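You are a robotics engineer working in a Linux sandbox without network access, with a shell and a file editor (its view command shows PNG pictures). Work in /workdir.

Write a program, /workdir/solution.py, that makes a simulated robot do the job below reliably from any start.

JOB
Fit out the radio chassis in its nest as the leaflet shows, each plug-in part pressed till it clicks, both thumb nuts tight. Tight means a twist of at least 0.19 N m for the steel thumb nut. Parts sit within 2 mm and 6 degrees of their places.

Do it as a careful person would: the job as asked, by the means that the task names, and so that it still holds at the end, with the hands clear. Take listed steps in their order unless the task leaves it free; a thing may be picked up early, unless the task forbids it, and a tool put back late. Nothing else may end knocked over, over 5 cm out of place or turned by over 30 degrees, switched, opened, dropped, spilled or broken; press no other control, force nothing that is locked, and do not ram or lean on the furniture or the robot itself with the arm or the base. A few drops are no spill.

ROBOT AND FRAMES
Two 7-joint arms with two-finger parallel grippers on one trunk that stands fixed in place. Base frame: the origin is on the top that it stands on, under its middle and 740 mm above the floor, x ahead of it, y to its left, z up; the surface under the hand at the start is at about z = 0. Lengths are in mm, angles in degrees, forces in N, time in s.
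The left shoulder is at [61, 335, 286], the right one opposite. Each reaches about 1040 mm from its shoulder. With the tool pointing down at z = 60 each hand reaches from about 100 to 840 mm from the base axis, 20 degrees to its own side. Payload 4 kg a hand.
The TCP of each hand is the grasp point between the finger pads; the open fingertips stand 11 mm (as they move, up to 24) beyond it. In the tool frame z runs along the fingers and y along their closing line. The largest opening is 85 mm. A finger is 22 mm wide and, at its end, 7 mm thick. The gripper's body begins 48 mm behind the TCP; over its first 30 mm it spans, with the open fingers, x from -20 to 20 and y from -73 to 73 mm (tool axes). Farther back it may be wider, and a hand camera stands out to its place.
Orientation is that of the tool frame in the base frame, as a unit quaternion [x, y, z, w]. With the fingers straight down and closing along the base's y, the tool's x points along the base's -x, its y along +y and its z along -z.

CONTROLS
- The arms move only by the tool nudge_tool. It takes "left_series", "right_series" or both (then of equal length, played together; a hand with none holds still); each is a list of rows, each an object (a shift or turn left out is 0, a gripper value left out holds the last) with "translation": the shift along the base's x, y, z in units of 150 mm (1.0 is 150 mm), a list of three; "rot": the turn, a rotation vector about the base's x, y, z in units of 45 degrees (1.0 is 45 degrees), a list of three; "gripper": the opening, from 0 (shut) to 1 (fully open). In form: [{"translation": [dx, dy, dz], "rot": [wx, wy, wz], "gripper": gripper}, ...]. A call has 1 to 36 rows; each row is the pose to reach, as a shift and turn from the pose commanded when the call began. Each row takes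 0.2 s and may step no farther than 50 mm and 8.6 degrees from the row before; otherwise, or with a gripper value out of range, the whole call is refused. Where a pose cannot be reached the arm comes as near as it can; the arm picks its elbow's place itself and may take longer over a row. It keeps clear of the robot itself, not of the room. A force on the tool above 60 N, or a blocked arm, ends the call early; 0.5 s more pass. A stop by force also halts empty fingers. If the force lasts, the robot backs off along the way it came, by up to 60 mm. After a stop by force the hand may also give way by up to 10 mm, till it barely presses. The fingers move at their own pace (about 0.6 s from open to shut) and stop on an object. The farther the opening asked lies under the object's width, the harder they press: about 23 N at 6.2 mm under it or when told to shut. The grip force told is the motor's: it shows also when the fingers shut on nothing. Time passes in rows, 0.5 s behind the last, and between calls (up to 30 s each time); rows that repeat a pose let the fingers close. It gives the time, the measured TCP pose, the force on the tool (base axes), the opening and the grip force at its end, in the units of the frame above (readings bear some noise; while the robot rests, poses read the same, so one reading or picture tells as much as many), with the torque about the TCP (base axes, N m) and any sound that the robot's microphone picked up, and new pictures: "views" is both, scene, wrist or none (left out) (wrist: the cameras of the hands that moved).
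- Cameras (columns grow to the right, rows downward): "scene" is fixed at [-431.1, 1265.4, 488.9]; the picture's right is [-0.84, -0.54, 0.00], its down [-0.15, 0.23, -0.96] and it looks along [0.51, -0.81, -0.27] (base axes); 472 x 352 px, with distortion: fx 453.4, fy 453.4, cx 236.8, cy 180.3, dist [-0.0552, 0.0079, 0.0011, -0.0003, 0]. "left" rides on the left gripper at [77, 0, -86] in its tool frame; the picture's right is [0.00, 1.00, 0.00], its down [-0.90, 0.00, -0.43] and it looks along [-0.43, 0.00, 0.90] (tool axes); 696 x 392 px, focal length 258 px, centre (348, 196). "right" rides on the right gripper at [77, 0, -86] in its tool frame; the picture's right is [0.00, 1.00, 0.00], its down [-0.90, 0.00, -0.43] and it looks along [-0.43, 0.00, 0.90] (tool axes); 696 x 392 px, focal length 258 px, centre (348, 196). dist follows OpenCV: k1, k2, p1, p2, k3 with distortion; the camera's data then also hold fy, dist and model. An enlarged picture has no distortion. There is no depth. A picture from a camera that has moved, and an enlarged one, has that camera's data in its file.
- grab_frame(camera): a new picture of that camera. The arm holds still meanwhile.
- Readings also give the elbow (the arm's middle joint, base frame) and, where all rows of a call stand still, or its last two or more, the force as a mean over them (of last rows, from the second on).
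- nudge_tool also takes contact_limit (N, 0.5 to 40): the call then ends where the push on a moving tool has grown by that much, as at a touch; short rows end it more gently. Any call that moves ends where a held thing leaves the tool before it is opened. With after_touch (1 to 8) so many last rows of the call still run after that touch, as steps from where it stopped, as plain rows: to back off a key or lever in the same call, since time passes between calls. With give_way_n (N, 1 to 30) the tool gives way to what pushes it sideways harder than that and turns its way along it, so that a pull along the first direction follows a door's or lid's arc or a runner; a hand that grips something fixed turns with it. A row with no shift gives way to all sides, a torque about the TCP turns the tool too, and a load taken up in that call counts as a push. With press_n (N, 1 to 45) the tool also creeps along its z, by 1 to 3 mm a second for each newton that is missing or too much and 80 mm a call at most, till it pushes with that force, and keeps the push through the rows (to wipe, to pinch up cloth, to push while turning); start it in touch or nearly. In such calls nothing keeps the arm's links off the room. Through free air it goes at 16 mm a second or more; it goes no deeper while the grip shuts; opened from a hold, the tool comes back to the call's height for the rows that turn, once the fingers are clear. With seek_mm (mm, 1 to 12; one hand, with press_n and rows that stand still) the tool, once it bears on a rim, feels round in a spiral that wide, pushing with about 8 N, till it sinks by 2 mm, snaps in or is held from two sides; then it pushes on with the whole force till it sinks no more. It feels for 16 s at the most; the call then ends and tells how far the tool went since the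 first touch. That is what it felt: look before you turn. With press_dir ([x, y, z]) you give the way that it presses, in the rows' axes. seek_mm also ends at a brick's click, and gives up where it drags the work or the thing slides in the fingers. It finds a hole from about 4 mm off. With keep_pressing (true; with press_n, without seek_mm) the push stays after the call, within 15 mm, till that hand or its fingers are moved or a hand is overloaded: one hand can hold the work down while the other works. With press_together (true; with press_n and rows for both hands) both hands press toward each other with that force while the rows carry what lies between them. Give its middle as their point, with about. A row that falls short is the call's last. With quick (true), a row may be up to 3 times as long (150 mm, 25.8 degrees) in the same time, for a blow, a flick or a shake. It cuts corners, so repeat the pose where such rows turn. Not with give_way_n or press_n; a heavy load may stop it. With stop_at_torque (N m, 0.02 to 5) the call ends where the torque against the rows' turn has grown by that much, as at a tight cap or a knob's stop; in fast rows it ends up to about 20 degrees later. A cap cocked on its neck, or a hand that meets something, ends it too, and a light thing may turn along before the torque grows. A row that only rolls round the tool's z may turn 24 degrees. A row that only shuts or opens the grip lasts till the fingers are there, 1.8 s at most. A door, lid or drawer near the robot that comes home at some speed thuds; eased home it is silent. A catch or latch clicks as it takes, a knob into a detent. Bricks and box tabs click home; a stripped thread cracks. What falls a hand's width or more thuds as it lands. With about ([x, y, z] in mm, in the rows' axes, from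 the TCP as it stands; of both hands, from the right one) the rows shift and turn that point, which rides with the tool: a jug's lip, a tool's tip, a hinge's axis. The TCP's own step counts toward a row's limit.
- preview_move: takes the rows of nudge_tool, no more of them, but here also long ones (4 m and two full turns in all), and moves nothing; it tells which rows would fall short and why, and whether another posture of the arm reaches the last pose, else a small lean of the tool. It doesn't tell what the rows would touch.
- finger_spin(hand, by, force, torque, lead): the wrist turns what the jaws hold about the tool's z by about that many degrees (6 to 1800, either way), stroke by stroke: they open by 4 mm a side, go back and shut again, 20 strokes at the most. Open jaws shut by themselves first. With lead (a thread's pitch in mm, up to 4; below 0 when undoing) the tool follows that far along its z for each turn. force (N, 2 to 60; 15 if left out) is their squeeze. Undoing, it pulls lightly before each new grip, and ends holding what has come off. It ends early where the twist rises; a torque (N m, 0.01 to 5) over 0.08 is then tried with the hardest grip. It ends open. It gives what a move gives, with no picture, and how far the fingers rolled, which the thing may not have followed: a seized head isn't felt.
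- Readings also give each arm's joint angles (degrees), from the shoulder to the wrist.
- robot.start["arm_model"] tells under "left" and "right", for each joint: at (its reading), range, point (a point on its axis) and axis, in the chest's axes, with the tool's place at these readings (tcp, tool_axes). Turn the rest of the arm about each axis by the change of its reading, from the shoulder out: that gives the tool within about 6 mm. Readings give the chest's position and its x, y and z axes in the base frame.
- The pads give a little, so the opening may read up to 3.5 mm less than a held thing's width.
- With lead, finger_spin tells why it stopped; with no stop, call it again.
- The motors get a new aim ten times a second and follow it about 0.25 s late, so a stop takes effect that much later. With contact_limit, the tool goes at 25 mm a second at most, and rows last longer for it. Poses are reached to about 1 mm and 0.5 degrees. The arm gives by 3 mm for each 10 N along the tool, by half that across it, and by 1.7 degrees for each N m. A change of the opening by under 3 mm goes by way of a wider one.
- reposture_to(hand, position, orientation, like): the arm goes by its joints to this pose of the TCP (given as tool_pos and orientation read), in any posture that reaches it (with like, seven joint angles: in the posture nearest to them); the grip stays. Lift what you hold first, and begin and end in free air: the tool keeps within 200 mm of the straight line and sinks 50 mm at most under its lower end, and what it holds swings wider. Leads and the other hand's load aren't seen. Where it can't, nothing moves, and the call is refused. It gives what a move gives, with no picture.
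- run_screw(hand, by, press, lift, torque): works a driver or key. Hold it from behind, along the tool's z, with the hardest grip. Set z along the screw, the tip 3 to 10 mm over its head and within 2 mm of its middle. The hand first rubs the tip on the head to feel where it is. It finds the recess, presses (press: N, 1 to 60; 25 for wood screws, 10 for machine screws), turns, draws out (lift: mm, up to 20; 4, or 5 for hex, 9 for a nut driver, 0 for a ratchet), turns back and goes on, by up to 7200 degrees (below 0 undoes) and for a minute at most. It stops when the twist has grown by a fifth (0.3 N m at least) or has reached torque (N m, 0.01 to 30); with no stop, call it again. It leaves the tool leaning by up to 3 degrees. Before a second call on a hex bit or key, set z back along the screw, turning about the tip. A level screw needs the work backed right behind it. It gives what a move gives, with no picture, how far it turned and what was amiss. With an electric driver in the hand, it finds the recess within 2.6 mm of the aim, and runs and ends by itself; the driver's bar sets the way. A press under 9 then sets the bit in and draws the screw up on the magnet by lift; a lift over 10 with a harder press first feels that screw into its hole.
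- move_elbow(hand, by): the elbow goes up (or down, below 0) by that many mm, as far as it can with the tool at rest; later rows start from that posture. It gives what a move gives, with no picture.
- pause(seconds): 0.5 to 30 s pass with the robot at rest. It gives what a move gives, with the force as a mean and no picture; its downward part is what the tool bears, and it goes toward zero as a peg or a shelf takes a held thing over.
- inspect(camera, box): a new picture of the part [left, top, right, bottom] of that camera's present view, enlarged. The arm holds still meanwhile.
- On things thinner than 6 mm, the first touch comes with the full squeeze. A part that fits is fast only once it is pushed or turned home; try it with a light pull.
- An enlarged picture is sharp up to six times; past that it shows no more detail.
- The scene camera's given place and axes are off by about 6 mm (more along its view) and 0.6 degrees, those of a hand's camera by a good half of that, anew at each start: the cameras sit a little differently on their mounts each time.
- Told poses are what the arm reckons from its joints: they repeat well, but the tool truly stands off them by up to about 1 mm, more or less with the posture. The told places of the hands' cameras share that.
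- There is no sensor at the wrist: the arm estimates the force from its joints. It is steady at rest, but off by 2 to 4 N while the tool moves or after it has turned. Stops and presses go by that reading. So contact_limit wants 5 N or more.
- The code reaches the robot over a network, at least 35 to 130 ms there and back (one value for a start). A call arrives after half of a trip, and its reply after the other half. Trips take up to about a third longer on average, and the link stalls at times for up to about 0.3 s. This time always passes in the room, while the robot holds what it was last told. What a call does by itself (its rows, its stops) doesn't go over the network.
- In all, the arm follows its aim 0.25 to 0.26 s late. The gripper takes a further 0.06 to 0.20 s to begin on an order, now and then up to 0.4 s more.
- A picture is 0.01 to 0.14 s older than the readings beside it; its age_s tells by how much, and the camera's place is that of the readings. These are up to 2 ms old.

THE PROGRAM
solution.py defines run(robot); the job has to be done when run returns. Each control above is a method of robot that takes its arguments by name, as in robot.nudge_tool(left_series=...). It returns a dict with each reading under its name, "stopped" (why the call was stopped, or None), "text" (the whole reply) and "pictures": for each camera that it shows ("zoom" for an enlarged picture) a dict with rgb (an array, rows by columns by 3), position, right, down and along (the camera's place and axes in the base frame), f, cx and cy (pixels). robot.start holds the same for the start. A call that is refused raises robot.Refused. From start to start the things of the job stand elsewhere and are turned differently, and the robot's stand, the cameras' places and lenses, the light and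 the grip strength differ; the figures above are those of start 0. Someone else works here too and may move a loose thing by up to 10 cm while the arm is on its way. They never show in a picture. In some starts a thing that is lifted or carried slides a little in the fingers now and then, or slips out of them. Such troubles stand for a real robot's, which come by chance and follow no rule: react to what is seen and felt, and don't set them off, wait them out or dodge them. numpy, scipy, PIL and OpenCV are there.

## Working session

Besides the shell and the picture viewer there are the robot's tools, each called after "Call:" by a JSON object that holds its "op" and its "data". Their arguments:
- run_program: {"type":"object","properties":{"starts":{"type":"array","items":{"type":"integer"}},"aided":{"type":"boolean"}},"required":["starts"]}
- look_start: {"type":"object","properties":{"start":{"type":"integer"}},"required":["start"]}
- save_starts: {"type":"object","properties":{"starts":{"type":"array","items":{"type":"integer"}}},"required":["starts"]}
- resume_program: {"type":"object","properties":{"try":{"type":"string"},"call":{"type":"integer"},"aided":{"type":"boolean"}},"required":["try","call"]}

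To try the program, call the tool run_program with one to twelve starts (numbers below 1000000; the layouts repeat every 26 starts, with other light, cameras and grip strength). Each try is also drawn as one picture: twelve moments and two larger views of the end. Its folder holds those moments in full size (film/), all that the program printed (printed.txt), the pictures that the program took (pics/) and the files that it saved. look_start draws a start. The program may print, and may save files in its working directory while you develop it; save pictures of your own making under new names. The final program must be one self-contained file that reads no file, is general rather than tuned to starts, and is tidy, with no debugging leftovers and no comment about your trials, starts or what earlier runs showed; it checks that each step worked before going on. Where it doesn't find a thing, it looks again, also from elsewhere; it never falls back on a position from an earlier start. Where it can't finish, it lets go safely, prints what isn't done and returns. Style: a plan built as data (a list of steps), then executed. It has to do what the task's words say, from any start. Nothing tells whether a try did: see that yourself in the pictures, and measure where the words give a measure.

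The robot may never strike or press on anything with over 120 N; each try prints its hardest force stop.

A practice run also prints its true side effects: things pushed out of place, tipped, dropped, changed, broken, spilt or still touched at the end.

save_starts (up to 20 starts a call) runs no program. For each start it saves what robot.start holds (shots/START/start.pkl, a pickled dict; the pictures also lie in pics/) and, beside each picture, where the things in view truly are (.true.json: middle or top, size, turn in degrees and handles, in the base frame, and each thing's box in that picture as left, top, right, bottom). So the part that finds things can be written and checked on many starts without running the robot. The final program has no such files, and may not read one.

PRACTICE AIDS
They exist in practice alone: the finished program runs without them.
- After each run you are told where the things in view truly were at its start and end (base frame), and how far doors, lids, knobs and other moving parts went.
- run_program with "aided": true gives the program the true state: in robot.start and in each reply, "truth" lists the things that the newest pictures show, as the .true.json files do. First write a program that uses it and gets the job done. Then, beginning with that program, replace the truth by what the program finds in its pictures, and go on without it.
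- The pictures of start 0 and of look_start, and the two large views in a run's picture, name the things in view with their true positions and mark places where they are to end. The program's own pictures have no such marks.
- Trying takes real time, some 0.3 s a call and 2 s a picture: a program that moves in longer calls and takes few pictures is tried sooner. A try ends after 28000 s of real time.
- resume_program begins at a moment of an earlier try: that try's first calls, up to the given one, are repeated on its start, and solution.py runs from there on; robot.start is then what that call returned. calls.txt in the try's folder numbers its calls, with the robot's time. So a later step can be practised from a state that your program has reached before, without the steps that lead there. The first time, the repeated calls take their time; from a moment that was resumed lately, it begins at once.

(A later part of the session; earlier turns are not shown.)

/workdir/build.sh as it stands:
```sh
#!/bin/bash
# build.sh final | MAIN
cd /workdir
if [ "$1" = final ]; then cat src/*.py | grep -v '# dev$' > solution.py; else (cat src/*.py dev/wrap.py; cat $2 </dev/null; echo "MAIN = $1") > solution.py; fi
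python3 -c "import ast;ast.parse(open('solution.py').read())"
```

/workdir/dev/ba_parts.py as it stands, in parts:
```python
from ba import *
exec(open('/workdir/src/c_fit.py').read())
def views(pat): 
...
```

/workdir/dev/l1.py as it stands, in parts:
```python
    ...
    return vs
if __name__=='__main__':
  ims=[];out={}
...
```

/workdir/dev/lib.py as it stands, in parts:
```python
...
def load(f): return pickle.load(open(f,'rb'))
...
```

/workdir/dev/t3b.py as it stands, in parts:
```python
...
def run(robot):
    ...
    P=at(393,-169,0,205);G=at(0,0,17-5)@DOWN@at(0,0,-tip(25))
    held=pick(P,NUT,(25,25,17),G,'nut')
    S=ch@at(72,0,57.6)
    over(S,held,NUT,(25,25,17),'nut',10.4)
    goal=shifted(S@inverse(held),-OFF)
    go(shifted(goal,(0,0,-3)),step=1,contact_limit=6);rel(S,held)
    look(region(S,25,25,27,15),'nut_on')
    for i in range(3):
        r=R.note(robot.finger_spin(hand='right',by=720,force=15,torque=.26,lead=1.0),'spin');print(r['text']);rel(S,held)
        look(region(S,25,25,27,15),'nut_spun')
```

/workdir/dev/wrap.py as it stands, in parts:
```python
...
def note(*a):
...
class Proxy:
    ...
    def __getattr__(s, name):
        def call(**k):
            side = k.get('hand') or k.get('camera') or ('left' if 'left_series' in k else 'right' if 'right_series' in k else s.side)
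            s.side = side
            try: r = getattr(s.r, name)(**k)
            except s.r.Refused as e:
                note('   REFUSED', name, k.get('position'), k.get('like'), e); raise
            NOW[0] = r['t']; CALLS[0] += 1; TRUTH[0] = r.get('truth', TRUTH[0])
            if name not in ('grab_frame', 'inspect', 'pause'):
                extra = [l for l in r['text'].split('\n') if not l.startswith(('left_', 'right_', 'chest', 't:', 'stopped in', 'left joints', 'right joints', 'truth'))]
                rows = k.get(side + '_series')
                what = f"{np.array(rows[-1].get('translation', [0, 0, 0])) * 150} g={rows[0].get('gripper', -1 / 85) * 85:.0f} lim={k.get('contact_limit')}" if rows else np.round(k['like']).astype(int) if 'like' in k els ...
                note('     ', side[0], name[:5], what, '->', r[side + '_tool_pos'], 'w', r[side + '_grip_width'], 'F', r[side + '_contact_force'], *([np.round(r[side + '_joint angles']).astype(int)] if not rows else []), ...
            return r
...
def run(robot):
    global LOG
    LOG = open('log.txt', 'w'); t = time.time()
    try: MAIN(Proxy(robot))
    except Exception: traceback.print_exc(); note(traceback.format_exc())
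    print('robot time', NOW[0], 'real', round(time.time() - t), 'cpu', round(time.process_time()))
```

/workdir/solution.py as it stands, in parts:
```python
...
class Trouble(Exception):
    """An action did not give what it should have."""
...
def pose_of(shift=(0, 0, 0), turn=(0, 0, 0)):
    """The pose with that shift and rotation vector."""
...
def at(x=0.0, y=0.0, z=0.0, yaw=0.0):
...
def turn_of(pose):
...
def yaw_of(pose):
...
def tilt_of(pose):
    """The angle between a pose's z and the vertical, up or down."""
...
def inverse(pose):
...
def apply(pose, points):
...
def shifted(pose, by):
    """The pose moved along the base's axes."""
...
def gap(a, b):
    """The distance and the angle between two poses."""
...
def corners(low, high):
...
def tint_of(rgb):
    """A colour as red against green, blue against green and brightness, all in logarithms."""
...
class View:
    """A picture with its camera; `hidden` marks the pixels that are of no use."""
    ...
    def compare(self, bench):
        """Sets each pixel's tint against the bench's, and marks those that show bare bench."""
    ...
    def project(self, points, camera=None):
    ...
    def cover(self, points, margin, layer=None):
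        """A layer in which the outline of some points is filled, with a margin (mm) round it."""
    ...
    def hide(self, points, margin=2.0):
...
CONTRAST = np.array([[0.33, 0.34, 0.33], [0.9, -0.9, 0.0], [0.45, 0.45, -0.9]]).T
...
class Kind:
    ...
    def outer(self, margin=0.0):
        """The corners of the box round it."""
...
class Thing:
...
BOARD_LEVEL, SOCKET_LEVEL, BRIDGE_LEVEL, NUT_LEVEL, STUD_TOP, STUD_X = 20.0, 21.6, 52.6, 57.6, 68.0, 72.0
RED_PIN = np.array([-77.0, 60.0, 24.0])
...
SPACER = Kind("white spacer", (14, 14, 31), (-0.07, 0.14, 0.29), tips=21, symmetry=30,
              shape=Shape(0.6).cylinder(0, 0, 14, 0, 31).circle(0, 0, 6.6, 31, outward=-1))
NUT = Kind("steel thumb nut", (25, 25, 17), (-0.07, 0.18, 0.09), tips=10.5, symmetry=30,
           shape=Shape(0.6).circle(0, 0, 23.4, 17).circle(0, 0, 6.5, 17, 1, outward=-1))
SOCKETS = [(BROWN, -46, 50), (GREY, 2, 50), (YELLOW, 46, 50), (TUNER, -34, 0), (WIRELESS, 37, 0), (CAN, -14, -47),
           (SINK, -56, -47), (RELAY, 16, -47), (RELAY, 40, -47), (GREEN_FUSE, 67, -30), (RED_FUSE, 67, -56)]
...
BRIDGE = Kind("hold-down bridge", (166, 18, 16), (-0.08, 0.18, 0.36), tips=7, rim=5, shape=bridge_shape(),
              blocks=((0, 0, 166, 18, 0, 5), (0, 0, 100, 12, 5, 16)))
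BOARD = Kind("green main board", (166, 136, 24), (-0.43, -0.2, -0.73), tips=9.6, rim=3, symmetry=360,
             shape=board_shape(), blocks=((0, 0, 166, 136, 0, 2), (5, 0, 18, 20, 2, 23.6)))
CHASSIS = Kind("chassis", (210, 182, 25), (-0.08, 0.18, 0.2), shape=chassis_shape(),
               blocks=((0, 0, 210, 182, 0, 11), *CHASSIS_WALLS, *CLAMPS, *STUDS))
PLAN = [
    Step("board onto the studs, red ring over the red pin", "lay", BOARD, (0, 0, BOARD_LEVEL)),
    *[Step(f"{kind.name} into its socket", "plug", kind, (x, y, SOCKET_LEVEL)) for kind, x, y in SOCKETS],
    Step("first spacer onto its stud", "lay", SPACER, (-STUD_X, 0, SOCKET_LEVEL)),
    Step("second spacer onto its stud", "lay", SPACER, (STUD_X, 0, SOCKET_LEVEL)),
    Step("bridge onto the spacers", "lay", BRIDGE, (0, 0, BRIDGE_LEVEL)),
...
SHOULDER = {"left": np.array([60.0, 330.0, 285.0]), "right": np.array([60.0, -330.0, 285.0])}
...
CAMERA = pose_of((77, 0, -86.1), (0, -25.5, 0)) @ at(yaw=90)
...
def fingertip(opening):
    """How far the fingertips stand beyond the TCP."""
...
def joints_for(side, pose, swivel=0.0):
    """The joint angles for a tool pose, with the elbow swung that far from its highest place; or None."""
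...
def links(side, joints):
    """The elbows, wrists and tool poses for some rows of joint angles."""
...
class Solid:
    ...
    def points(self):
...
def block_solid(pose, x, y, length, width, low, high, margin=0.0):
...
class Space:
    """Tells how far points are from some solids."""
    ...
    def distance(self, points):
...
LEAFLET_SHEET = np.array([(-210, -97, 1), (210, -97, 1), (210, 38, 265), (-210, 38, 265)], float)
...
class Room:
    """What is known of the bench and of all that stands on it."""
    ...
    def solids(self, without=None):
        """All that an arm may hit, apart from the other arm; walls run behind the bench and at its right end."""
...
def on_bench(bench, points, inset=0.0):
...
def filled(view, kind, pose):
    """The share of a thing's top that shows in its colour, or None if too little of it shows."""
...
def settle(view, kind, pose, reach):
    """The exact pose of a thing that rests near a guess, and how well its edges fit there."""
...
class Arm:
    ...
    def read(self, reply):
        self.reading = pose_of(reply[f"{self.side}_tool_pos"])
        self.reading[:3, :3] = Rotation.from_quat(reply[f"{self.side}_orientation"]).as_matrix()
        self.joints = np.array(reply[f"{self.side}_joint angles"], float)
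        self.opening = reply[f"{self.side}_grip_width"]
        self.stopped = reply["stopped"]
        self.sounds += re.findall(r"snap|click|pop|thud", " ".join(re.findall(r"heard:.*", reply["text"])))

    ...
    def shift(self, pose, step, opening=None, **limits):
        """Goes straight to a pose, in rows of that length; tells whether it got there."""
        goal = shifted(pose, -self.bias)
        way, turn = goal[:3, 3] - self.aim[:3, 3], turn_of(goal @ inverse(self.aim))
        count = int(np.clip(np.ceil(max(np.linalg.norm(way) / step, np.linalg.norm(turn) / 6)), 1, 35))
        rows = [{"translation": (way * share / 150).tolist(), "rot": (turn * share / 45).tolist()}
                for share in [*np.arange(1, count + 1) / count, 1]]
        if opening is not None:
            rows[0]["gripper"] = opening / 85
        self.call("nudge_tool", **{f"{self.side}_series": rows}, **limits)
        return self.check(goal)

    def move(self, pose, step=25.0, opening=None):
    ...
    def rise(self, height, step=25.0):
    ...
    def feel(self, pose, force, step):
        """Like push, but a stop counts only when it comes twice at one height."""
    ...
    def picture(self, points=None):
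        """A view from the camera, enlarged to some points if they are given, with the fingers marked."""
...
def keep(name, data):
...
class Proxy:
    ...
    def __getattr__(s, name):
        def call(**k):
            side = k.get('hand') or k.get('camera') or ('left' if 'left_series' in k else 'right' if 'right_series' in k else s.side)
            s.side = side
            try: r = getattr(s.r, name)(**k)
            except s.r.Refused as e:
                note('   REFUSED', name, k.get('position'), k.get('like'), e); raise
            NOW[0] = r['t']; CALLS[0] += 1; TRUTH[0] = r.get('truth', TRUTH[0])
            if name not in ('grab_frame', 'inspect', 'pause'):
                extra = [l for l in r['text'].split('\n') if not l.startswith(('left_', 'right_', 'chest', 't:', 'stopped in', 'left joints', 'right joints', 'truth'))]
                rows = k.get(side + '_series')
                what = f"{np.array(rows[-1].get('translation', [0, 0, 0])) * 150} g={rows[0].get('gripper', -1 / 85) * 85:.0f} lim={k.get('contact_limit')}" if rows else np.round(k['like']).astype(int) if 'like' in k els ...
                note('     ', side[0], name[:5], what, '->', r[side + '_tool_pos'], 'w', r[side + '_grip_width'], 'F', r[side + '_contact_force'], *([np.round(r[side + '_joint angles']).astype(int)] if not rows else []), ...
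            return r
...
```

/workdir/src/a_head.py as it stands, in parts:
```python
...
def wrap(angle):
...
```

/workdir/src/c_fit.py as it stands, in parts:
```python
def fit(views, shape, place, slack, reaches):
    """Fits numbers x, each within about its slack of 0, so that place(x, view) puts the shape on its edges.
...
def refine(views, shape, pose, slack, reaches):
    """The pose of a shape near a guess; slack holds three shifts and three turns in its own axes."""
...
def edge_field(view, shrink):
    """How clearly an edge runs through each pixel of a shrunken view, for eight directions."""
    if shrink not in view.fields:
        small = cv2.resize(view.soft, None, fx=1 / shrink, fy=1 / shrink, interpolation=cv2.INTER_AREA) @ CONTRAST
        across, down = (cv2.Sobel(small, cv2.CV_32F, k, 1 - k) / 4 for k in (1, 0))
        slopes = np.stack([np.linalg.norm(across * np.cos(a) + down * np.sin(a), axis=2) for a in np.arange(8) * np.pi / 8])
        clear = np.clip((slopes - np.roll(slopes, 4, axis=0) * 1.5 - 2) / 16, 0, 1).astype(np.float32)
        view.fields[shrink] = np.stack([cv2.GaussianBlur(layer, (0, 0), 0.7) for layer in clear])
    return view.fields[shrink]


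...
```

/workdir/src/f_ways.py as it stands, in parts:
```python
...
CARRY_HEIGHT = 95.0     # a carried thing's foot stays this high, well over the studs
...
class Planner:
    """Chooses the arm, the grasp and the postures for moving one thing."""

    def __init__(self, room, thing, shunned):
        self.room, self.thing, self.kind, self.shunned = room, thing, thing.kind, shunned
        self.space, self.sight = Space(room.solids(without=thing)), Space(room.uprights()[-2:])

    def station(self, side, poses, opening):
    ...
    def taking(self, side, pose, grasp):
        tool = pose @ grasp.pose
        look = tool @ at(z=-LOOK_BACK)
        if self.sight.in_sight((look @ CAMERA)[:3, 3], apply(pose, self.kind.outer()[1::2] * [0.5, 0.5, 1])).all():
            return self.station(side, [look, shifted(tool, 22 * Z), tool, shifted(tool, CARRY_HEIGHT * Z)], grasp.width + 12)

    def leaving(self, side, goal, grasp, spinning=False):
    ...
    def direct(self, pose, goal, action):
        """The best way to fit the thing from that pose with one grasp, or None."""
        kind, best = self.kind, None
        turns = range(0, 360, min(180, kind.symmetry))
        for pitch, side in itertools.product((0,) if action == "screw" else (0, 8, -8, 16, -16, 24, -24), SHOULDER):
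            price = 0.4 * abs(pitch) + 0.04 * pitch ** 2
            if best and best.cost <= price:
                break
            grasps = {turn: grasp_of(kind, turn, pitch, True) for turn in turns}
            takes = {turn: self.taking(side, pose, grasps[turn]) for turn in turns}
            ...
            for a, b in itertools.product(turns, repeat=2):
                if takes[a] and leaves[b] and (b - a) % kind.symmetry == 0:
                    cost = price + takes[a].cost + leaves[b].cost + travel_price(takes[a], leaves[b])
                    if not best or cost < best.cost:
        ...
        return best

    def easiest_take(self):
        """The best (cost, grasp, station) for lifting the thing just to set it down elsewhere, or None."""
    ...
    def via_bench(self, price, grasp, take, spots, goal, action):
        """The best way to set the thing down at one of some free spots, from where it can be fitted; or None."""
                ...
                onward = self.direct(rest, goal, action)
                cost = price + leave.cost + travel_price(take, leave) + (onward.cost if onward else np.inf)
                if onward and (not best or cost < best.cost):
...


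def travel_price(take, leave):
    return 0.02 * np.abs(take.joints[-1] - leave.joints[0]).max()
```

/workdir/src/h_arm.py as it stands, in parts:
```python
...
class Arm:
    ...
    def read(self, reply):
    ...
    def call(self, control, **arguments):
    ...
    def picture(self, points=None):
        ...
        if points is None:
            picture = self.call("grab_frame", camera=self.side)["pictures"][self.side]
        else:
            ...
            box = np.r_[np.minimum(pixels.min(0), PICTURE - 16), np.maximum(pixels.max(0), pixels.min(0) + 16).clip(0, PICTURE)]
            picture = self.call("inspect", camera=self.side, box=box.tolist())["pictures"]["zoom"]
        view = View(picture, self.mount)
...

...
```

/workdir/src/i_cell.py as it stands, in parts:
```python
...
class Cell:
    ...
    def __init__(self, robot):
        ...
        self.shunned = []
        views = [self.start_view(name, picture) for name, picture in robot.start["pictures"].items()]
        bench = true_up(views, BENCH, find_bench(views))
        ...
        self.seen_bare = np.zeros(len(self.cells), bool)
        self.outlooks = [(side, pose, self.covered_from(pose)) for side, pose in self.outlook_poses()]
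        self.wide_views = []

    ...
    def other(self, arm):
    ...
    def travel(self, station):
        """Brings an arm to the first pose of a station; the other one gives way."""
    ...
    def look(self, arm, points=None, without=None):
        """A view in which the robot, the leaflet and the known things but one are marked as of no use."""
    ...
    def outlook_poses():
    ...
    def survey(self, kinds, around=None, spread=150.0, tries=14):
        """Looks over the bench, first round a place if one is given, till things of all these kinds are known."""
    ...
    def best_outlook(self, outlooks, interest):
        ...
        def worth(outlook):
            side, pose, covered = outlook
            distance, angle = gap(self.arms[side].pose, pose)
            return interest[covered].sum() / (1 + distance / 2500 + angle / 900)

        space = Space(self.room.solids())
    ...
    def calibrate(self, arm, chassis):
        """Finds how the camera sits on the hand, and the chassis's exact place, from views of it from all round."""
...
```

```bash
cd /workdir; python3 - <<'E'
p='/workdir/src/h_arm.py';s=open(p).read()
s=s.replace('''self.call("grab_frame", camera=self.side)''','''self.robot.grab_frame(camera=self.side)''').replace('''self.call("inspect", camera=self.side,''','''self.robot.inspect(camera=self.side,''')
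open(p,'w').write(s)
p='/workdir/dev/wrap.py';s=open(p).read()
s=s.replace("NOW[0] = r['t']","NOW[0] = r.get('t', NOW[0])").replace("except Exception: traceback.print_exc(); note(traceback.format_exc())","except Exception as e: print('CRASH', repr(e)[:200]); note(traceback.format_exc())")
open(p,'w').write(s)
E
./build.sh survey_only; wc -l src/*; cat runs/018_start0/log.txt | head; cat runs/018_start0/calls.txt
```

```text
   86 src/a_head.py
  212 src/b_shape.py
   64 src/c_fit.py
  114 src/d_parts.py
  159 src/e_body.py
  193 src/f_ways.py
  164 src/g_sight.py
  132 src/h_arm.py
  236 src/i_cell.py
 1360 total
[20 #1]       l repos [ 20  -7   0 107   0  80 160] -> [303.9, 240.9, 340.1] w 85.1 F [1.4, 1.0, -0.3] [ 21  -7   2 107   0  80 160] 
[21 #2] Traceback (most recent call last):
  File "solution.py", line 1409, in run
    try: MAIN(Proxy(robot))
         ~~~~^^^^^^^^^^^^^^
  File "solution.py", line 1399, in survey_only
    cell.survey([CHASSIS], cell.room.bench[:3, 3], 100)
    ~~~~~~~~~~~^^^^^^^^^^^^^^^^^^^^^^^^^^^^^^^^^^^^^^^^
  File "solution.py", line 1277, in survey
    interest *= np.where(self.scan(arm, kinds), 0.01, np.where(covered, 0.4, 1))
1 19.9 s reposture_to
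2 21.0 s pause
3 21.0 s grab_frame
```

Call:
{"op": "run_program", "data": {"starts": [0]}}

```text
start 0: the program ran to its end; ended at 21 s after 4 calls; force stops 0; side effects: none; picture: runs/019_start0/film.png
truly, at the start (base frame, mm): green main board middle [275.0, 349.0, 24.0], turned -14.0 degrees; white spacer middle [429.0, 195.0, 16.0], turned 52.0 degrees; white spacer middle [427.0, 317.0, 16.0], turned -9.0 degrees; hold-down bridge middle [365.0, -30.0, 8.0], turned 12.0 degrees; brown power connector middle [482.0, 457.0, 12.0], turned 123.0 degrees; grey speaker connector middle [577.0, 477.0, 12.0], turned 27.0 degrees; yellow phone connector middle [325.0, 542.0, 12.0], turned -85.0 degrees; blue wireless module middle [280.0, 36.0, 15.0], turned -54.0 degrees; black heat sink middle [84.0, 65.0, 13.0], turned 137.0 degrees; orange relay middle [175.0, -109.0, 11.0], turned 96.0 degrees; orange relay middle [499.0, -301.0, 11.0], turned -111.0 degrees; red blade fuse middle [481.0, -195.0, 10.0], turned 114.0 degrees; steel thumb nut middle [442.0, 89.0, 9.0], turned -176.0 degrees; steel thumb nut middle [485.0, -72.0, 9.0], turned -1.0 degrees; leaflet middle [610.0, 206.0, 133.0], turned -94.0 degrees
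truly, at the end (base frame, mm): green main board middle [275.0, 349.0, 24.0], turned -14.0 degrees; white spacer middle [429.0, 195.0, 16.0], turned 52.0 degrees; white spacer middle [427.0, 317.0, 16.0], turned -9.0 degrees; hold-down bridge middle [365.0, -30.0, 8.0], turned 12.0 degrees; brown power connector middle [482.0, 457.0, 12.0], turned 123.0 degrees; grey speaker connector middle [577.0, 477.0, 12.0], turned 27.0 degrees; yellow phone connector middle [325.0, 542.0, 12.0], turned -85.0 degrees; silver tuner middle [163.0, 17.0, 15.0], turned 127.0 degrees; blue wireless module middle [280.0, 36.0, 15.0], turned -54.0 degrees; black heat sink middle [84.0, 65.0, 13.0], turned 137.0 degrees; orange relay middle [175.0, -109.0, 11.0], turned 96.0 degrees; orange relay middle [499.0, -301.0, 11.0], turned -111.0 degrees; red blade fuse middle [481.0, -195.0, 10.0], turned 114.0 degrees; steel thumb nut middle [442.0, 89.0, 9.0], turned -176.0 degrees; steel thumb nut middle [485.0, -72.0, 9.0], turned -1.0 degrees; leaflet middle [610.0, 206.0, 133.0], turned -94.0 degrees
CRASH error("OpenCV(4.12.0) /io/opencv/modules/imgproc/src/filter.simd.hpp:3096: error: (-213:The function/feature is not implemented) Unsupported combination of buffer format (=22), and destination format 
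robot time 20.7 real 20 cpu 4
```

```bash
cd /workdir; python3 - <<'E'
p='/workdir/src/c_fit.py';s=open(p).read()
s=s.replace("interpolation=cv2.INTER_AREA) @ CONTRAST","interpolation=cv2.INTER_AREA) @ np.float32(CONTRAST)")
open(p,'w').write(s)
p='/workdir/src/f_ways.py';s=open(p).read()
s=s.replace('''    def __init__(self, room, thing, shunned):
        self.room, self.thing, self.kind, self.shunned = room, thing, thing.kind, shunned
''','''    def __init__(self, room, thing, shunned, postures):
        self.thing, self.kind, self.shunned, self.postures = thing, thing.kind, shunned, postures
''')
s=s.replace('''            return self.station(side, [look, shifted(tool, 22 * Z), tool, shifted(tool, CARRY_HEIGHT * Z)], grasp.width + 12)
''','''            station = self.station(side, [look, shifted(tool, 22 * Z), tool, shifted(tool, CARRY_HEIGHT * Z)], grasp.width + 12)
            if station:
                station.cost += travel_price(self.postures[side], station.joints[0])
            return station
''')
s=s.replace("travel_price(takes[a], leaves[b])","travel_price(takes[a].joints[-1], leaves[b].joints[0])").replace("travel_price(take, leave) +","travel_price(take.joints[-1], leave.joints[0]) +")
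s=s.replace('''def travel_price(take, leave):
    return 0.02 * np.abs(take.joints[-1] - leave.joints[0]).max()''','''def travel_price(start, end):
    return 0.02 * np.abs(start - end).max()''')
open(p,'w').write(s)
p='/workdir/src/i_cell.py';s=open(p).read()
s=s.replace('''            distance, angle = gap(self.arms[side].pose, pose)
            return interest[covered].sum() / (1 + distance / 2500 + angle / 900)
''','''            return interest[covered].sum() / (1 + np.abs(joints_for(side, pose) - self.arms[side].joints).max() / 400)
''')
s=s.replace("for side, pose in self.outlook_poses()]","for side, pose in self.outlook_poses()\n                         if joints_for(side, pose) is not None]")
open(p,'w').write(s)
E
cat > src/j_job.py <<'E'


# ---------------------------------------------------------------- the job

NUDGES = [(0, 0), (0, 0), (0.8, 0), (-0.8, 0), (0, 0.7), (0, -0.7), (1.6, 0), (-1.6, 0)]
NUT_TORQUE = 0.22       # N m, a little over what counts as tight


class Job(Cell):
    """Carries out the steps of the plan."""

    def prepare(self):
        self.survey([CHASSIS], self.room.bench[:3, 3], 100)
        self.chassis, self.board = self.room.things[0], None
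        self.chassis.fitted = True
        for arm in sorted(self.arms.values(), key=lambda arm: gap(arm.pose, self.chassis.pose)[0]):
            self.calibrate(arm, self.chassis)
        self.survey([step.kind for step in PLAN])
        keep("room", (self.room.bench, self.room.leaflet, [(t.kind.name, t.pose) for t in self.room.things], self.cells, self.seen_bare))  # dev

    def do(self, step):
        """Fits one part; after a trouble it tidies up, looks for the part and begins anew."""
        for _ in range(8):
            try:
                self.survey([other.kind for other in PLAN if other.kind is step.kind], self.last_place)
                thing, transfer, final = self.choose(step)
                note("STEP", step.title, transfer.take.side, "pitch", round(tilt_of(transfer.grasp.pose)), "cost", round(transfer.cost), "final", final, thing.pose[:3, 3])  # dev
                arm = self.take(thing, transfer)
                self.travel(transfer.leave)
                if not final:
                    self.set_down(arm, transfer.goal)
                    continue
                getattr(self, step.action)(arm, step, inverse(self.chassis.pose) @ transfer.goal)
                return
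            except Trouble as trouble:
                note("TROUBLE", trouble)  # dev
                last = trouble
                self.recover()
        raise last

    last_place = None

    def recover(self):
        for arm in self.arms.values():
            if arm.load:
                raise RuntimeError("trouble with load")
            if arm.pose[2, 3] < 110:
                arm.rise(120 - arm.pose[2, 3])

    def choose(self, step):
        """The part to take, how to move it, and whether that move fits it or only brings it nearer."""
        goal, options = self.chassis.pose @ at(*step.place), []
        postures = {side: arm.joints for side, arm in self.arms.items()}
        for thing in [thing for thing in self.room.things if thing.kind is step.kind and not thing.fitted]:
            planner = Planner(self.room, thing, self.shunned, postures)
            transfer = planner.direct(thing.pose, goal, step.action)
            options += [(transfer.cost, thing, transfer, True)] if transfer else []
            easiest = planner.easiest_take() if not transfer or transfer.cost > 30 else None
            if easiest and (not transfer or easiest[0] + 25 < transfer.cost):
                transfer = planner.via_bench(*easiest, self.free_spots(thing), goal, step.action)
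                options += [(transfer.cost + 20, thing, transfer, False)] if transfer else []
        if not options:
            raise Trouble(f"the {step.kind.name} is out of reach")
        return min(options, key=lambda option: option[0])[1:]

    def free_spots(self, thing):
        """Places on the bench with room for a thing and the fingers, spread out, those near the chassis first."""
        needed = np.hypot(*thing.kind.size[:2]) / 2 + 25
        taken = self.cells[~self.seen_bare & (np.linalg.norm(self.cells - thing.pose[:3, 3], axis=1) > needed - 15)]
        free = ((cdist(self.cells, taken).min(1) > needed - 5) & on_bench(self.room.bench, self.cells, needed + 20)
                & (Space(self.room.solids(without=thing)[1:]).distance(self.cells + 5 * Z) > needed))
        spots = []
        for cell in sorted(self.cells[free], key=lambda cell: np.linalg.norm(cell - self.chassis.pose[:3, 3])):
            if all(np.linalg.norm(cell - spot) > 70 for spot in spots):
                spots.append(cell)
        return spots[:20]

    def take(self, thing, transfer):
        """Grips a thing where a close look shows it, and lifts it."""
        kind, grasp = thing.kind, transfer.grasp
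        arm = self.travel(transfer.take)
        arm.grip(grasp.width + 12)
        view = self.look(arm, apply(thing.pose, kind.outer(10)), without=thing)
        pose, quality = settle(view, kind, thing.pose, 3)
        note("hover", kind.name, quality, filled(view, kind, pose), (pose - thing.pose)[:3, 3], gap(pose, thing.pose)[1])  # dev
        keep("hover", (view, kind.name, thing.pose, pose))  # dev
        if quality < 0.45 or (filled(view, kind, pose) or 0) < 0.35:
            self.lose(thing)
            raise Trouble(f"the {kind.name} is no longer where it was")
        thing.pose, tool = pose, pose @ grasp.pose
        arm.move(shifted(tool, 22 * Z))
        if arm.feel(tool, 7, 3):
            raise Trouble(f"the fingers met something beside the {kind.name}")
        arm.grip(0)
        if abs(arm.opening - grasp.width) > 2.5:
            arm.grip(grasp.width + 12)
            raise Trouble(f"the fingers did not close on the {kind.name}")
        miss = inverse(arm.pose) @ tool
        arm.load, arm.held = thing, pose_of(miss[:3, 3] * [1, 0, 1], turn_of(miss) * Y) @ inverse(grasp.pose)
        arm.rise(CARRY_HEIGHT)
        return arm

    def lose(self, thing):
        self.room.things.remove(thing)
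        self.last_place = thing.pose[:3, 3]

    def let_go(self, arm, pose, fitted):
        thing, arm.load = arm.load, None
        thing.pose, thing.fitted = pose, fitted
        arm.grip(arm.opening + 6)
        arm.rise(max(35, CARRY_HEIGHT - pose[2, 3]))

    def set_down(self, arm, goal):
        """Stands the load on the bench."""
        self.check_load(arm)
        tool = goal @ inverse(arm.held)
        arm.move(shifted(tool, 38 * Z))
        arm.feel(shifted(tool, 6 * Z), 6, 4)
        arm.feel(shifted(tool, -4 * Z), 6, 1.5)
        height = (arm.pose @ arm.held)[2, 3]
        note("set down", height)  # dev
        if height > 4:
            raise Trouble("something is in the way on the bench")
        self.let_go(arm, goal, False)

    def check_load(self, arm):
        """Looks at the load, and corrects how it is held if it has slid."""
        thing, kind = arm.load, arm.load.kind
        view = self.close_view(arm, thing)
        slack = (3, 0.2, 3, 0.3, 4, 0.3)
        grip = at(*apply(inverse(arm.held), fingertip(arm.opening) * Z - 5 * Z))
        grip[:3, :3] = arm.held[:3, :3].T

        def place(x, _=None):
            return arm.pose @ arm.held @ grip @ pose_of(x[:3], x[3:]) @ inverse(grip)

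        x, quality = fit([view], kind.shape, place, slack, (4, 3, 2, 1.4, 1, 0.6, 0.4))
        note("in hand", kind.name, x, quality)  # dev
        keep("held", (view, kind.name, arm.pose, arm.held, arm.opening))  # dev
        if kind is BOARD or kind is BRIDGE or np.hypot(x[0], x[2]) > 2 or abs(x[4]) > 4:
            arm.held = inverse(arm.pose) @ place(x)
        return view

    def close_view(self, arm, thing):
        view = arm.picture(apply(arm.pose @ arm.held, thing.kind.outer(25)))
        return view.compare(arm.bench)

    def plug(self, arm, step, place):
        """Presses the load into its socket till it clicks."""
        kind = step.kind
        arm.move(shifted(arm.chassis @ place @ inverse(arm.held), 35 * Z))
        view = self.check_load(arm)
        for thing in self.room.things:
            if thing.fitted and thing is not self.board and thing is not self.chassis:
                view.hide(apply(thing.pose, thing.kind.outer()), 1)
        view.hide(apply(arm.pose @ arm.held, kind.outer()), 1.5)
        board, quality = refine([view], BOARD.shape, arm.chassis @ self.board_place, (0.7, 0.7, 0.3, 0.1, 0.1, 0.2), (1.5, 1, 0.6, 0.4))
        note("board", (inverse(arm.chassis @ self.board_place) @ board)[:3, 3], quality)  # dev
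        seat = board @ at(z=-BOARD_LEVEL) @ place
        for nudge in NUDGES:
            tool = seat @ at(*nudge) @ inverse(arm.held)
            arm.move(shifted(tool, (kind.rim + 2.5) * Z), 12)
            arm.sounds.clear()
            for force in (9, 14, 19, 23):
                (arm.feel if force < 10 else arm.push)(shifted(tool, -9 * Z), force, 1)
                height = (arm.pose @ arm.held)[2, 3] - seat[2, 3]
                note("plug", nudge, force, round(height, 1), (inverse(seat) @ arm.pose @ arm.held)[:2, 3], arm.sounds)  # dev
                if "snap" in arm.sounds:
                    self.let_go(arm, seat, True)
                    self.verify(arm, seat, kind)  # dev
                    return
                if height > kind.rim - 1.8:
                    break
        raise Trouble(f"the {kind.name} does not click into its socket")

    def verify(self, arm, seat, kind):  # dev
        view = arm.picture(apply(seat, kind.outer(10))).compare(arm.bench)  # dev
        keep("seated", (view, kind.name, seat))  # dev
        note("seated", kind.name, arm.sounds)  # dev

    def thread_on(self, arm, step, place, rest):
        """Lowers the load over the studs till it rests at about that height over its place; gives its seat."""
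        seat = arm.chassis @ place
        above = STUD_TOP + 3 - seat[2, 3]
        arm.move(shifted(seat @ inverse(arm.held), (above + 4) * Z))
        self.check_load(arm)
        for nudge in NUDGES:
            tool = seat @ at(*nudge) @ inverse(arm.held)
            arm.move(shifted(tool, above * Z), 12)
            if not arm.feel(shifted(tool, max(rest + 2, above - 10) * Z), 6, 1.5):
                if not arm.feel(shifted(tool, (rest + 2) * Z), 7, 3):
                    arm.feel(shifted(tool, (rest - 5) * Z), 7, 1.5)
            height = (arm.pose @ arm.held)[2, 3] - seat[2, 3]
            note("thread on", nudge, round(height, 1), (inverse(seat) @ arm.pose @ arm.held)[:2, 3])  # dev
            if height < rest + 1.5:
                return seat
        raise Trouble(f"the {step.kind.name} does not go over the studs")

    def lay(self, arm, step, place):
        thing = arm.load
        seat = self.thread_on(arm, step, place, 0)
        self.let_go(arm, seat, True)
        if step.kind is BOARD:
            view = arm.picture(apply(seat, BOARD.outer(4)))
            pose, quality = refine([view], BOARD.shape, seat, (1, 1, 3, 1, 1, 1), (2, 1.4, 1, 0.6, 0.4))
            self.board, self.board_place = thing, inverse(arm.chassis) @ pose
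            note("board seated", self.board_place[:3, 3], turn_of(self.board_place), quality)  # dev
            self.board_place = at(*self.board_place[:2, 3], BOARD_LEVEL, yaw_of(self.board_place))
        else:  # dev
            self.verify(arm, seat, step.kind)  # dev

    def screw(self, arm, step, place):
        thing = arm.load
        seat = self.thread_on(arm, step, place, 6.6)
        thing.pose, thing.fitted, arm.load = seat, True, None
        tool = seat @ inverse(arm.held)
        for turn, torque in ((1080, 0.2), (1080, 0.2), (720, NUT_TORQUE), (720, NUT_TORQUE)):
            reply = arm.call("finger_spin", hand=arm.side, by=turn, force=15, torque=torque, lead=1.0)
            arm.aim = arm.reading
            view = arm.picture(apply(seat, NUT.outer(8)))
            pose, quality = refine([view], NUT.shape, shifted(seat, 3 * Z), (0.2, 0.2, 4, 0.01, 0.01, 0.01), (4, 3, 2, 1, 0.6, 0.4))
            height = pose[2, 3] - seat[2, 3]
            note("spun", height, quality, arm.pose[:3, 3] - tool[:3, 3], reply["text"][-300:].replace("\n", " | "))  # dev
            keep("nut", (view, seat))  # dev
            centred = arm.pose.copy()
            centred[:3, 3] = tool[:3, 3] + (np.clip(height, 0, 6.6) + 2) * Z
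            arm.move(centred)
            if "torque asked" in reply["text"] and height < 1.2:
                arm.call("finger_spin", hand=arm.side, by=120, force=15, torque=0.3, lead=0.0)
                arm.aim = arm.reading
                return arm.rise(40)
        raise Trouble("the nut does not come tight")


def run(robot):
    job = Job(robot)
    job.prepare()
    for step in PLAN:
        job.do(step)
    print("done")
E
cat > dev/mock.py <<'E'
"""A crude stand-in robot, to shake out programming errors."""
import sys,os
src=open('/workdir/solution.py').read();exec(compile(src,'/workdir/solution.py','exec'))
import json,glob
KINDS={s.kind.name:s.kind for s in PLAN};KINDS['chassis']=CHASSIS
BEN=np.array([172,158,128.]);rng=np.random.default_rng(0)
def rgb_of(t):
    b=tint_of(BEN)+t;g=b[2]-(b[0]+b[1])/3;return np.clip(np.exp([g+b[0],g,g+b[1]])-8,0,255)
class Refused(Exception): pass
class Mock:
    Refused=Refused
    def __init__(s,start,room=None):
        s.start=pickle.load(open(f'/workdir/shots/{start}/start.pkl','rb'));s.t=0
        s.B,s.L=pickle.load(open('/workdir/dev/rooms.pkl','rb'))[start]
        s.q={h:np.array(s.start[h+'_joint angles']) for h in SHOULDER};s.T={h:links(h,s.q[h])[2][0] for h in SHOULDER};s.w={h:85. for h in SHOULDER};s.held={h:None for h in SHOULDER}
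        for h in SHOULDER: s.start[h+'_tool_pos']=s.T[h][:3,3].tolist()
        s.ch=s.B@at(-60,0,0,-90);s.things=[Thing(CHASSIS,s.ch)];seen=[]
        if room: s.things=[Thing(KINDS[n],p) for n,p in room];s.ch=s.things[0].pose
        else:
          for c in('scene','left','right'):
            for t in json.load(open(f'/workdir/shots/{start}/pics/000_{c}.true.json'))['things']:
                if t['name'] in KINDS and t['centre'] not in seen: seen.append(t['centre']);s.things.append(Thing(KINDS[t['name']],at(*t['centre'][:2],12 if t['name']==BOARD.name and t['centre'][2]>20 else 0,t['yaw'])))
          for k in set(x.kind for x in PLAN):
            while sum(t.kind is k for t in s.things)<sum(x.kind is k for x in PLAN):
                p=s.B@at(rng.uniform(-250,130),rng.uniform(-450,450),0,rng.uniform(0,360));r=Room(s.B,s.L);r.things=s.things
                if Space(r.solids()[1:]).distance(p[:3,3]+5*Z)>k.size[0]/2+25 and min(np.linalg.norm(p[:2,3]-x[:2]) for x in SHOULDER.values())<650: s.things.append(Thing(k,p))
        s.spun={};s.calls=0;s.events={}
    def reply(s,stopped=None,text=''):
        s.calls+=1
        if s.calls in s.events: s.events[s.calls](s)
        r=dict(stopped=stopped,text=text,t=s.t)
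        for h in SHOULDER:
            r.update({h+'_tool_pos':s.T[h][:3,3].round(1).tolist(),h+'_orientation':Rotation.from_matrix(s.T[h][:3,:3]).as_quat(),h+'_joint angles':s.q[h],h+'_grip_width':round(s.w[h],1),h+'_contact_force':[0,0,0]})
        return r
    def set(s,h,T,q=None):
        s.T[h]=T
        if q is None:
            c=[j for j in(joints_for(h,T,sw) for sw in range(-60,61,10)) if j is not None];q=min(c,key=lambda j:abs(j-s.q[h])[:6].max()) if c else s.q[h]
        s.q[h]=q
        if s.held[h]: s.held[h][0].pose=T@s.held[h][1]
    def reposture_to(s,hand,position,orientation,like):
        T=pose_of(position);T[:3,:3]=Rotation.from_quat(orientation).as_matrix();s.t+=1.5+abs(np.array(like)-s.q[hand]).max()/16;s.set(hand,T,np.array(like));return s.reply()
    def pause(s,seconds): s.t+=seconds;return s.reply()
    def floor(s,th):
        p=(inverse(s.ch)@th.pose)[:3,3]
        for st in PLAN:
            if st.kind is th.kind and np.hypot(*(p-st.place)[:2])<1.2: return st.place[2]+(6.6 if st.kind is NUT else 0)
        return (30 if abs(p[:2]).max()<70 else 0)+th.pose[2,3]-apply(th.pose,th.kind.outer())[:,2].min()
    def nudge_tool(s,left_series=None,right_series=None,contact_limit=None,**k):
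        h='left' if left_series else 'right';rows=left_series or right_series;T0=s.T[h];s.t+=.7+.2*len(rows);prev=np.zeros(3);assert len(rows)<=36;text=''
        for r in rows:
            d=np.array(r.get('translation',[0,0,0]))*150;assert np.linalg.norm(d-prev)<=50;prev=d
            T=pose_of(turn=np.array(r.get('rot',[0,0,0]))*45)@T0;T[:3,3]=T0[:3,3]+d;s.set(h,T,s.q[h])
            if s.held[h] and contact_limit:
                th=s.held[h][0];f=s.floor(th)
                if th.pose[2,3]<f: s.set(h,shifted(T,(f-th.pose[2,3])*Z));return s.reply('touch','heard: snap' if f==SOCKET_LEVEL and th.kind is not SPACER else '')
            if 'gripper' in r:
                g=r['gripper']*85;assert 0<=g<=85
                if g>s.w[h]: s.held[h]=None
                s.w[h]=g
                for th in s.things[1:]:
                    x,y,l,w,lo,hi=th.kind.blocks[-1];c=apply(inverse(T)@th.pose,corners((x-l/2,y-w/2,lo),(x+l/2,y+w/2,hi)))
                    if g==0 and c[:,0].min()<5 and c[:,0].max()>-5 and abs(c[:,1].mean())<6 and c[:,2].min()<22 and c[:,2].max()>10:
                        s.w[h]=w if th.kind.symmetry==30 else np.ptp(c[:,1]);s.held[h]=th,at(0,-c[:,1].mean())@inverse(T)@th.pose
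        s.set(h,T);return s.reply()
    def finger_spin(s,hand,by,force,torque,lead):
        th=min((t for t in s.things if t.kind is NUT),key=lambda t:gap(t.pose,s.T[hand])[0]);s.held[hand]=None;s.w[hand]=33
        d=min(by/360*1.05,th.pose[2,3]-NUT_LEVEL);th.pose=shifted(th.pose,-d*Z);s.t+=d*29;s.set(hand,shifted(s.T[hand],-.65*d*Z))
        return s.reply(text='the twist at the wrist rose to the torque asked for' if th.pose[2,3]<NUT_LEVEL+.01 else '')
    def grab_frame(s,camera): return {'pictures':{camera:s.render(camera,257.7,348,196)}}
    def inspect(s,camera,box):
        l,t,r,b=box;assert 0<=l<r<=696 and 0<=t<b<=392;k=min(696/(r-l),392/(b-t))
        return {'pictures':{'zoom':s.render(camera,257.7*k,348+(348-(l+r)/2)*k,196+(196-(t+b)/2)*k)}}
    def render(s,h,f,cx,cy):
        C=s.T[h]@CAMERA;p=dict(rgb=np.zeros((392,696,3),np.uint8),right=C[:3,0],down=C[:3,1],along=C[:3,2],position=C[:3,3],f=f,cx=cx,cy=cy)
        v=View(p);im=np.full((392,696,3),150,np.uint8)
        def fill(P,col):
            if ((P-v.eye)@C[:3,2]).min()>10 and abs(v.project(P)).max()<1e4: cv2.fillConvexPoly(im,cv2.convexHull(np.rint(v.project(P)*16).astype(np.int32)),[float(c) for c in col],cv2.LINE_8,4)
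            else: im[v.cover(P,0)>0]=col
        fill(apply(s.B,corners((-400,-600,0),(400,600,0))),BEN)
        bl=[]
        for th in s.things:
            for i,b in enumerate(th.kind.blocks): bl.append((th,b,i))
        def key(e): th,b,i=e;return (apply(th.pose,(0,0,b[5]))[2] if th.kind in(CHASSIS,BOARD) and i==0 else 100+apply(th.pose,(0,0,b[4]))[2])
        for th,b,i in sorted(bl,key=key):
            if np.linalg.norm(th.pose[:3,3]-v.eye)>900: continue
            so=block_solid(th.pose,*b);P=apply(so.pose,corners(-np.array(so.half),so.half));col=rgb_of(th.kind.tint)*(1 if i==0 else 1.15 if th.kind is not BOARD else 2)
            if th.kind.symmetry==30:
                ring=np.array([apply(th.pose@at(yaw=a),[(b[2]/2*(.936 if th.kind is NUT else 1),0,z) for z in(b[4]+7*(th.kind is NUT),b[5])]) for a in range(0,360,10)])
                fill(ring.reshape(-1,3),col*.75);fill(ring[:,1],col);fill(np.array([apply(th.pose@at(yaw=a),(3.3,0,b[5])) for a in range(0,360,10)]),col*.3)
            else:
                for ax in range(3):
                    for sg in(1,-1):
                        n=sg*so.pose[:3,ax];F=P[(P-so.pose[:3,3])@n>0]
                        if (v.eye-F[0])@n>0: fill(F,np.clip(col*(1 if n[2]>.7 else .62+.15*abs(n[0])),0,255))
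            if th.kind in(CHASSIS,BOARD,BRIDGE) and i==0:
                if th.kind is CHASSIS:
                    for r,c in(((0,0,178,150,25,25),.75),((0,0,172.6,144.1,14,14),1.15)): fill(block_solid(th.pose,*r).points(),np.clip(col*c,0,255))
                    for x,y in((77,60),(-77,60),(77,-60),(-77,-60),(0,45),(0,-45),(0,0)): fill(np.array([apply(th.pose@at(x,y,0,a),(5,0,20)) for a in range(0,360,20)]),col*.7)
                    fill(apply(th.pose,RED_PIN+corners((-2,-2,0),(2,2,0))),(200,30,30))
                if th.kind is BOARD:
                    for k,x,y in SOCKETS:
                        fill(block_solid(th.pose,x,y,k.size[0]+5.8,k.size[1]+5.8,k.rim+1.6,k.rim+1.6).points(),(220,220,220));fill(block_solid(th.pose,x,y,k.size[0]+1,k.size[1]+1,k.rim+1.6,k.rim+1.6).points(),col)
        fill(apply(s.L,LEAFLET_SHEET),(215,212,200))
        p['rgb']=np.clip(cv2.GaussianBlur(im,(0,0),.7)+rng.normal(0,1.5,im.shape),0,255).astype(np.uint8);s.t+=0;return p
    def report(s):
        bad=[st.title for st in PLAN if not any(t.kind is st.kind and np.linalg.norm((inverse(s.ch)@t.pose)[:3,3]-st.place)<1.5 for t in s.things)];print('not in place:',bad)
if __name__=='__main__':
    for a in sys.argv[1:]:
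        d=f'/tmp/mock_{a.replace("/","_")}';os.system(f'rm -rf {d}; mkdir -p {d}')
        if a.isdigit(): m=Mock(int(a))
        else:
            r=pickle.load(open(glob.glob(f'/workdir/runs/{a}/*room.pkl')[0],'rb'));r=r if len(r)>2 else r[0];m=Mock(int(a.split('start')[1])%26,r[2]);m.B,m.L=r[0],r[1]
        os.chdir(d);print('==',a);run(m);m.report()
E
./build.sh plain_run; cd dev; timeout 550 python3 mock.py 0; grep -v '^\S* \S*       \|kept' /tmp/mock_0/log.txt | cut -c1-200 | head -70
```

```text
== 0
done
robot time 1192.2632935304246 real 37 cpu 38
not in place: []
[4 #4] identify [272.09 205.85  10.  ] [('chassis', (0.63))]
[4 #4] scan [] [343.12 162.93] [609.69 204.78]
[30 #16] calibrate [ 0.22 -0.23  0.   -0.09  0.35  0.49  0.1   0.02  0.01] 0.7459360441845676
[30 #16] chassis [283.23 162.98   0.  ] -90.04795909853497 [(-0.28142285), (6.334249)]
[78 #30] calibrate [ 0.   -0.02 -0.02  0.05  0.1   0.51  0.05 -0.01 -0.01] 0.7440210626449844
[78 #30] chassis [283.2  162.98   0.  ] -90.06706323822809 [(6.291316), (-0.28559947)]
[83 #34] identify [266.33 354.44  10.  ] [('green main board', (0.73)), ('hold-down bridge', (0.02))]
[83 #35] identify [360.37 -26.42  10.  ] [('grey speaker connector', (0.08)), ('silver tuner', (0.18)), ('white spacer', (0.07)), ('hold-down bridge', (0.46)), ('steel thumb nut', (0.11))]
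[83 #36] identify [83.8  63.43 10.  ] [('black heat sink', (0.71))]
[83 #37] identify [282.48  29.03  10.  ] [('blue wireless module', (0.81))]
[83 #38] identify [486.64 459.19  10.  ] [('brown power connector', (0.85))]
[83 #39] identify [ 176.37 -110.98   10.  ] [('orange relay', (0.98))]
[83 #40] identify [327.22 544.7   10.  ] [('yellow phone connector', (0.98))]
[83 #41] identify [489.16 -73.5   10.  ] [('grey speaker connector', (0.13)), ('silver tuner', (0.09)), ('white spacer', (0.09)), ('steel thumb nut', (0.87))]
[83 #42] identify [581.56 479.26  10.  ] [('grey speaker connector', (0.87)), ('silver tuner', (0.12)), ('steel thumb nut', (0.11))]
[83 #43] identify [434.29 193.49  10.  ] [('silver tuner', (0.26)), ('white spacer', (0.73)), ('steel thumb nut', (0.06))]
[83 #44] identify [432.27 317.49  10.  ] [('silver tuner', (0.21)), ('white spacer', (0.73)), ('steel thumb nut', (0.05))]
[83 #45] identify [441.9   92.94  10.  ] [('silver tuner', (0.16)), ('steel thumb nut', (0.86))]
[83 #45] scan ['silver tuner', 'gold shield can', 'orange relay', 'green blade fuse', 'red blade fuse'] [342.88 163.03] [609.5  205.87]
[90 #49] identify [ 420.57 -257.91   10.  ] [('gold shield can', (0.95))]
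[90 #50] identify [ 501.92 -303.08   10.  ] [('orange relay', (0.96))]
[90 #51] identify [ 482.77 -196.14   10.  ] [('red blade fuse', (0.9))]
[90 #51] scan ['silver tuner', 'green blade fuse'] [343.38 162.92] [609.5  205.89]
[107 #57] identify [ 96.76 445.97  10.  ] [('silver tuner', (0.89))]
[107 #58] identify [158.92 488.69  10.  ] [('green blade fuse', (0.87))]
[107 #58] scan [] [343.28 162.76] [609.5  205.89]
[107 #58] STEP board onto the studs, red ring over the red pin right pitch 0 cost 9 final True [274.89 348.99  13.57]
[111 #61] hover green main board 0.8277095549824403 0.8767123287671232 [ 0.07  0.09 -1.06] 0.11896927362110425
[125 #68] in hand green main board [-0.17 -0.08  0.29  0.03  0.15  0.01] 0.7739107074579216
[136 #73] thread on (0, 0) 0.1 [-0.03 -0.04]
[139 #76] board seated [ 0.29 -0.04 20.4 ] [-0.06 -0.04  0.  ] 0.8155094393921689
[139 #76] STEP brown power connector into its socket left pitch 0 cost 3 final True [481.64 456.81   0.  ]
[147 #79] hover brown power connector 0.9849315752118024 1.0 [0.35 0.24 0.  ] 0.06362391002806908
[164 #87] in hand brown power connector [-0.25  0.05  0.29  0.01  0.03  0.03] 0.9920414775494126
[164 #87] board [-0.1   0.17 -0.18] 0.8110155518577314
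[173 #90] plug (0, 0) 9 0.2 [ 0.03 -0.05] ['snap', 'snap']
[176 #93] seated brown power connector ['snap', 'snap']
[176 #93] STEP grey speaker connector into its socket left pitch 10 cost 7 final False [576.4  476.78   0.  ]
[184 #97] hover grey speaker connector 0.9980287614206943 1.0 [0.57 0.28 0.  ] 0.2968714816983483
[197 #104] in hand grey speaker connector [ 0.38  0.04 -0.43 -0.01 -0.43  0.02] 0.9758212403730024
[205 #108] set down -0.003387882352548388
[208 #110] STEP grey speaker connector into its socket right pitch 0 cost 3 final True [422.96 142.86   0.  ]
[219 #114] hover grey speaker connector 0.9829656862436281 1.0 [-0.05 -0.07  0.  ] 0.056051013070423886
[234 #121] in hand grey speaker connector [ 0.22 -0.07 -0.19  0.02  0.25 -0.03] 0.9919787136409098
[234 #121] board [ 0.17  0.1  -0.29] 0.7608171816130455
[243 #124] plug (0, 0) 9 0.2 [0.02 0.04] ['snap', 'snap']
[246 #127] seated grey speaker connector ['snap', 'snap']
[246 #127] STEP yellow phone connector into its socket left pitch 0 cost 3 final True [324.87 541.73   0.  ]
[253 #130] hover yellow phone connector 0.9945517168514906 1.0 [0.14 0.34 0.  ] 0.18799141128430097
[272 #138] in hand yellow phone connector [ 0.53  0.06 -0.51 -0.01 -0.02  0.02] 0.9994218279665642
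[272 #138] board [-0.16  0.12 -0.05] 0.6480622972093344
[282 #141] plug (0, 0) 9 0.1 [-0.03  0.04] ['snap', 'snap']
[284 #144] seated yellow phone connector ['snap', 'snap']
[284 #144] STEP silver tuner into its socket left pitch 30 cost 23 final False [100.24 444.76   0.  ]
[295 #147] hover silver tuner 0.9990547800351749 1.0 [-0.35  0.48  0.  ] 0.01365438409980452
[313 #153] in hand silver tuner [ 0.15  0.07 -0.01 -0.02 -0.31 -0.01] 0.9993864190788277
[321 #157] set down 0.09988179968231492
[324 #159] STEP silver tuner into its socket right pitch 0 cost 3 final True [123.   163.36   0.  ]
[342 #164] hover silver tuner 0.9587934816122717 1.0 [0.01 0.07 0.  ] 0.14566819593061836
[357 #171] in hand silver tuner [ 0.02 -0.02 -0.16 -0.01  0.1  -0.01] 0.9495588246671722
[357 #171] board [-0.01  0.02 -0.15] 0.8196868934755462
[366 #174] plug (0, 0) 9 0.1 [-0.03 -0.04] ['snap', 'snap']
[369 #177] seated silver tuner ['snap', 'snap']
[369 #177] STEP blue wireless module into its socket right pitch 0 cost 2 final True [279.91  36.37   0.  ]
[374 #180] hover blue wireless module 0.9815691246340896 1.0 [ 0.07 -0.39  0.  ] 0.2940955576790119
[387 #187] in hand blue wireless module [ 0.34 -0.06 -0.59  0.04  0.06 -0.02] 0.9948477796474737
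[387 #187] board [-0.05 -0.03 -0.16] 0.708030049940701
[396 #190] plug (0, 0) 9 0.2 [-0.03 -0.01] ['snap', 'snap']
[398 #193] seated blue wireless module ['snap', 'snap']
[398 #193] STEP gold shield can into its socket right pitch 0 cost 2 final True [ 418.4 -256.7    0. ]
```

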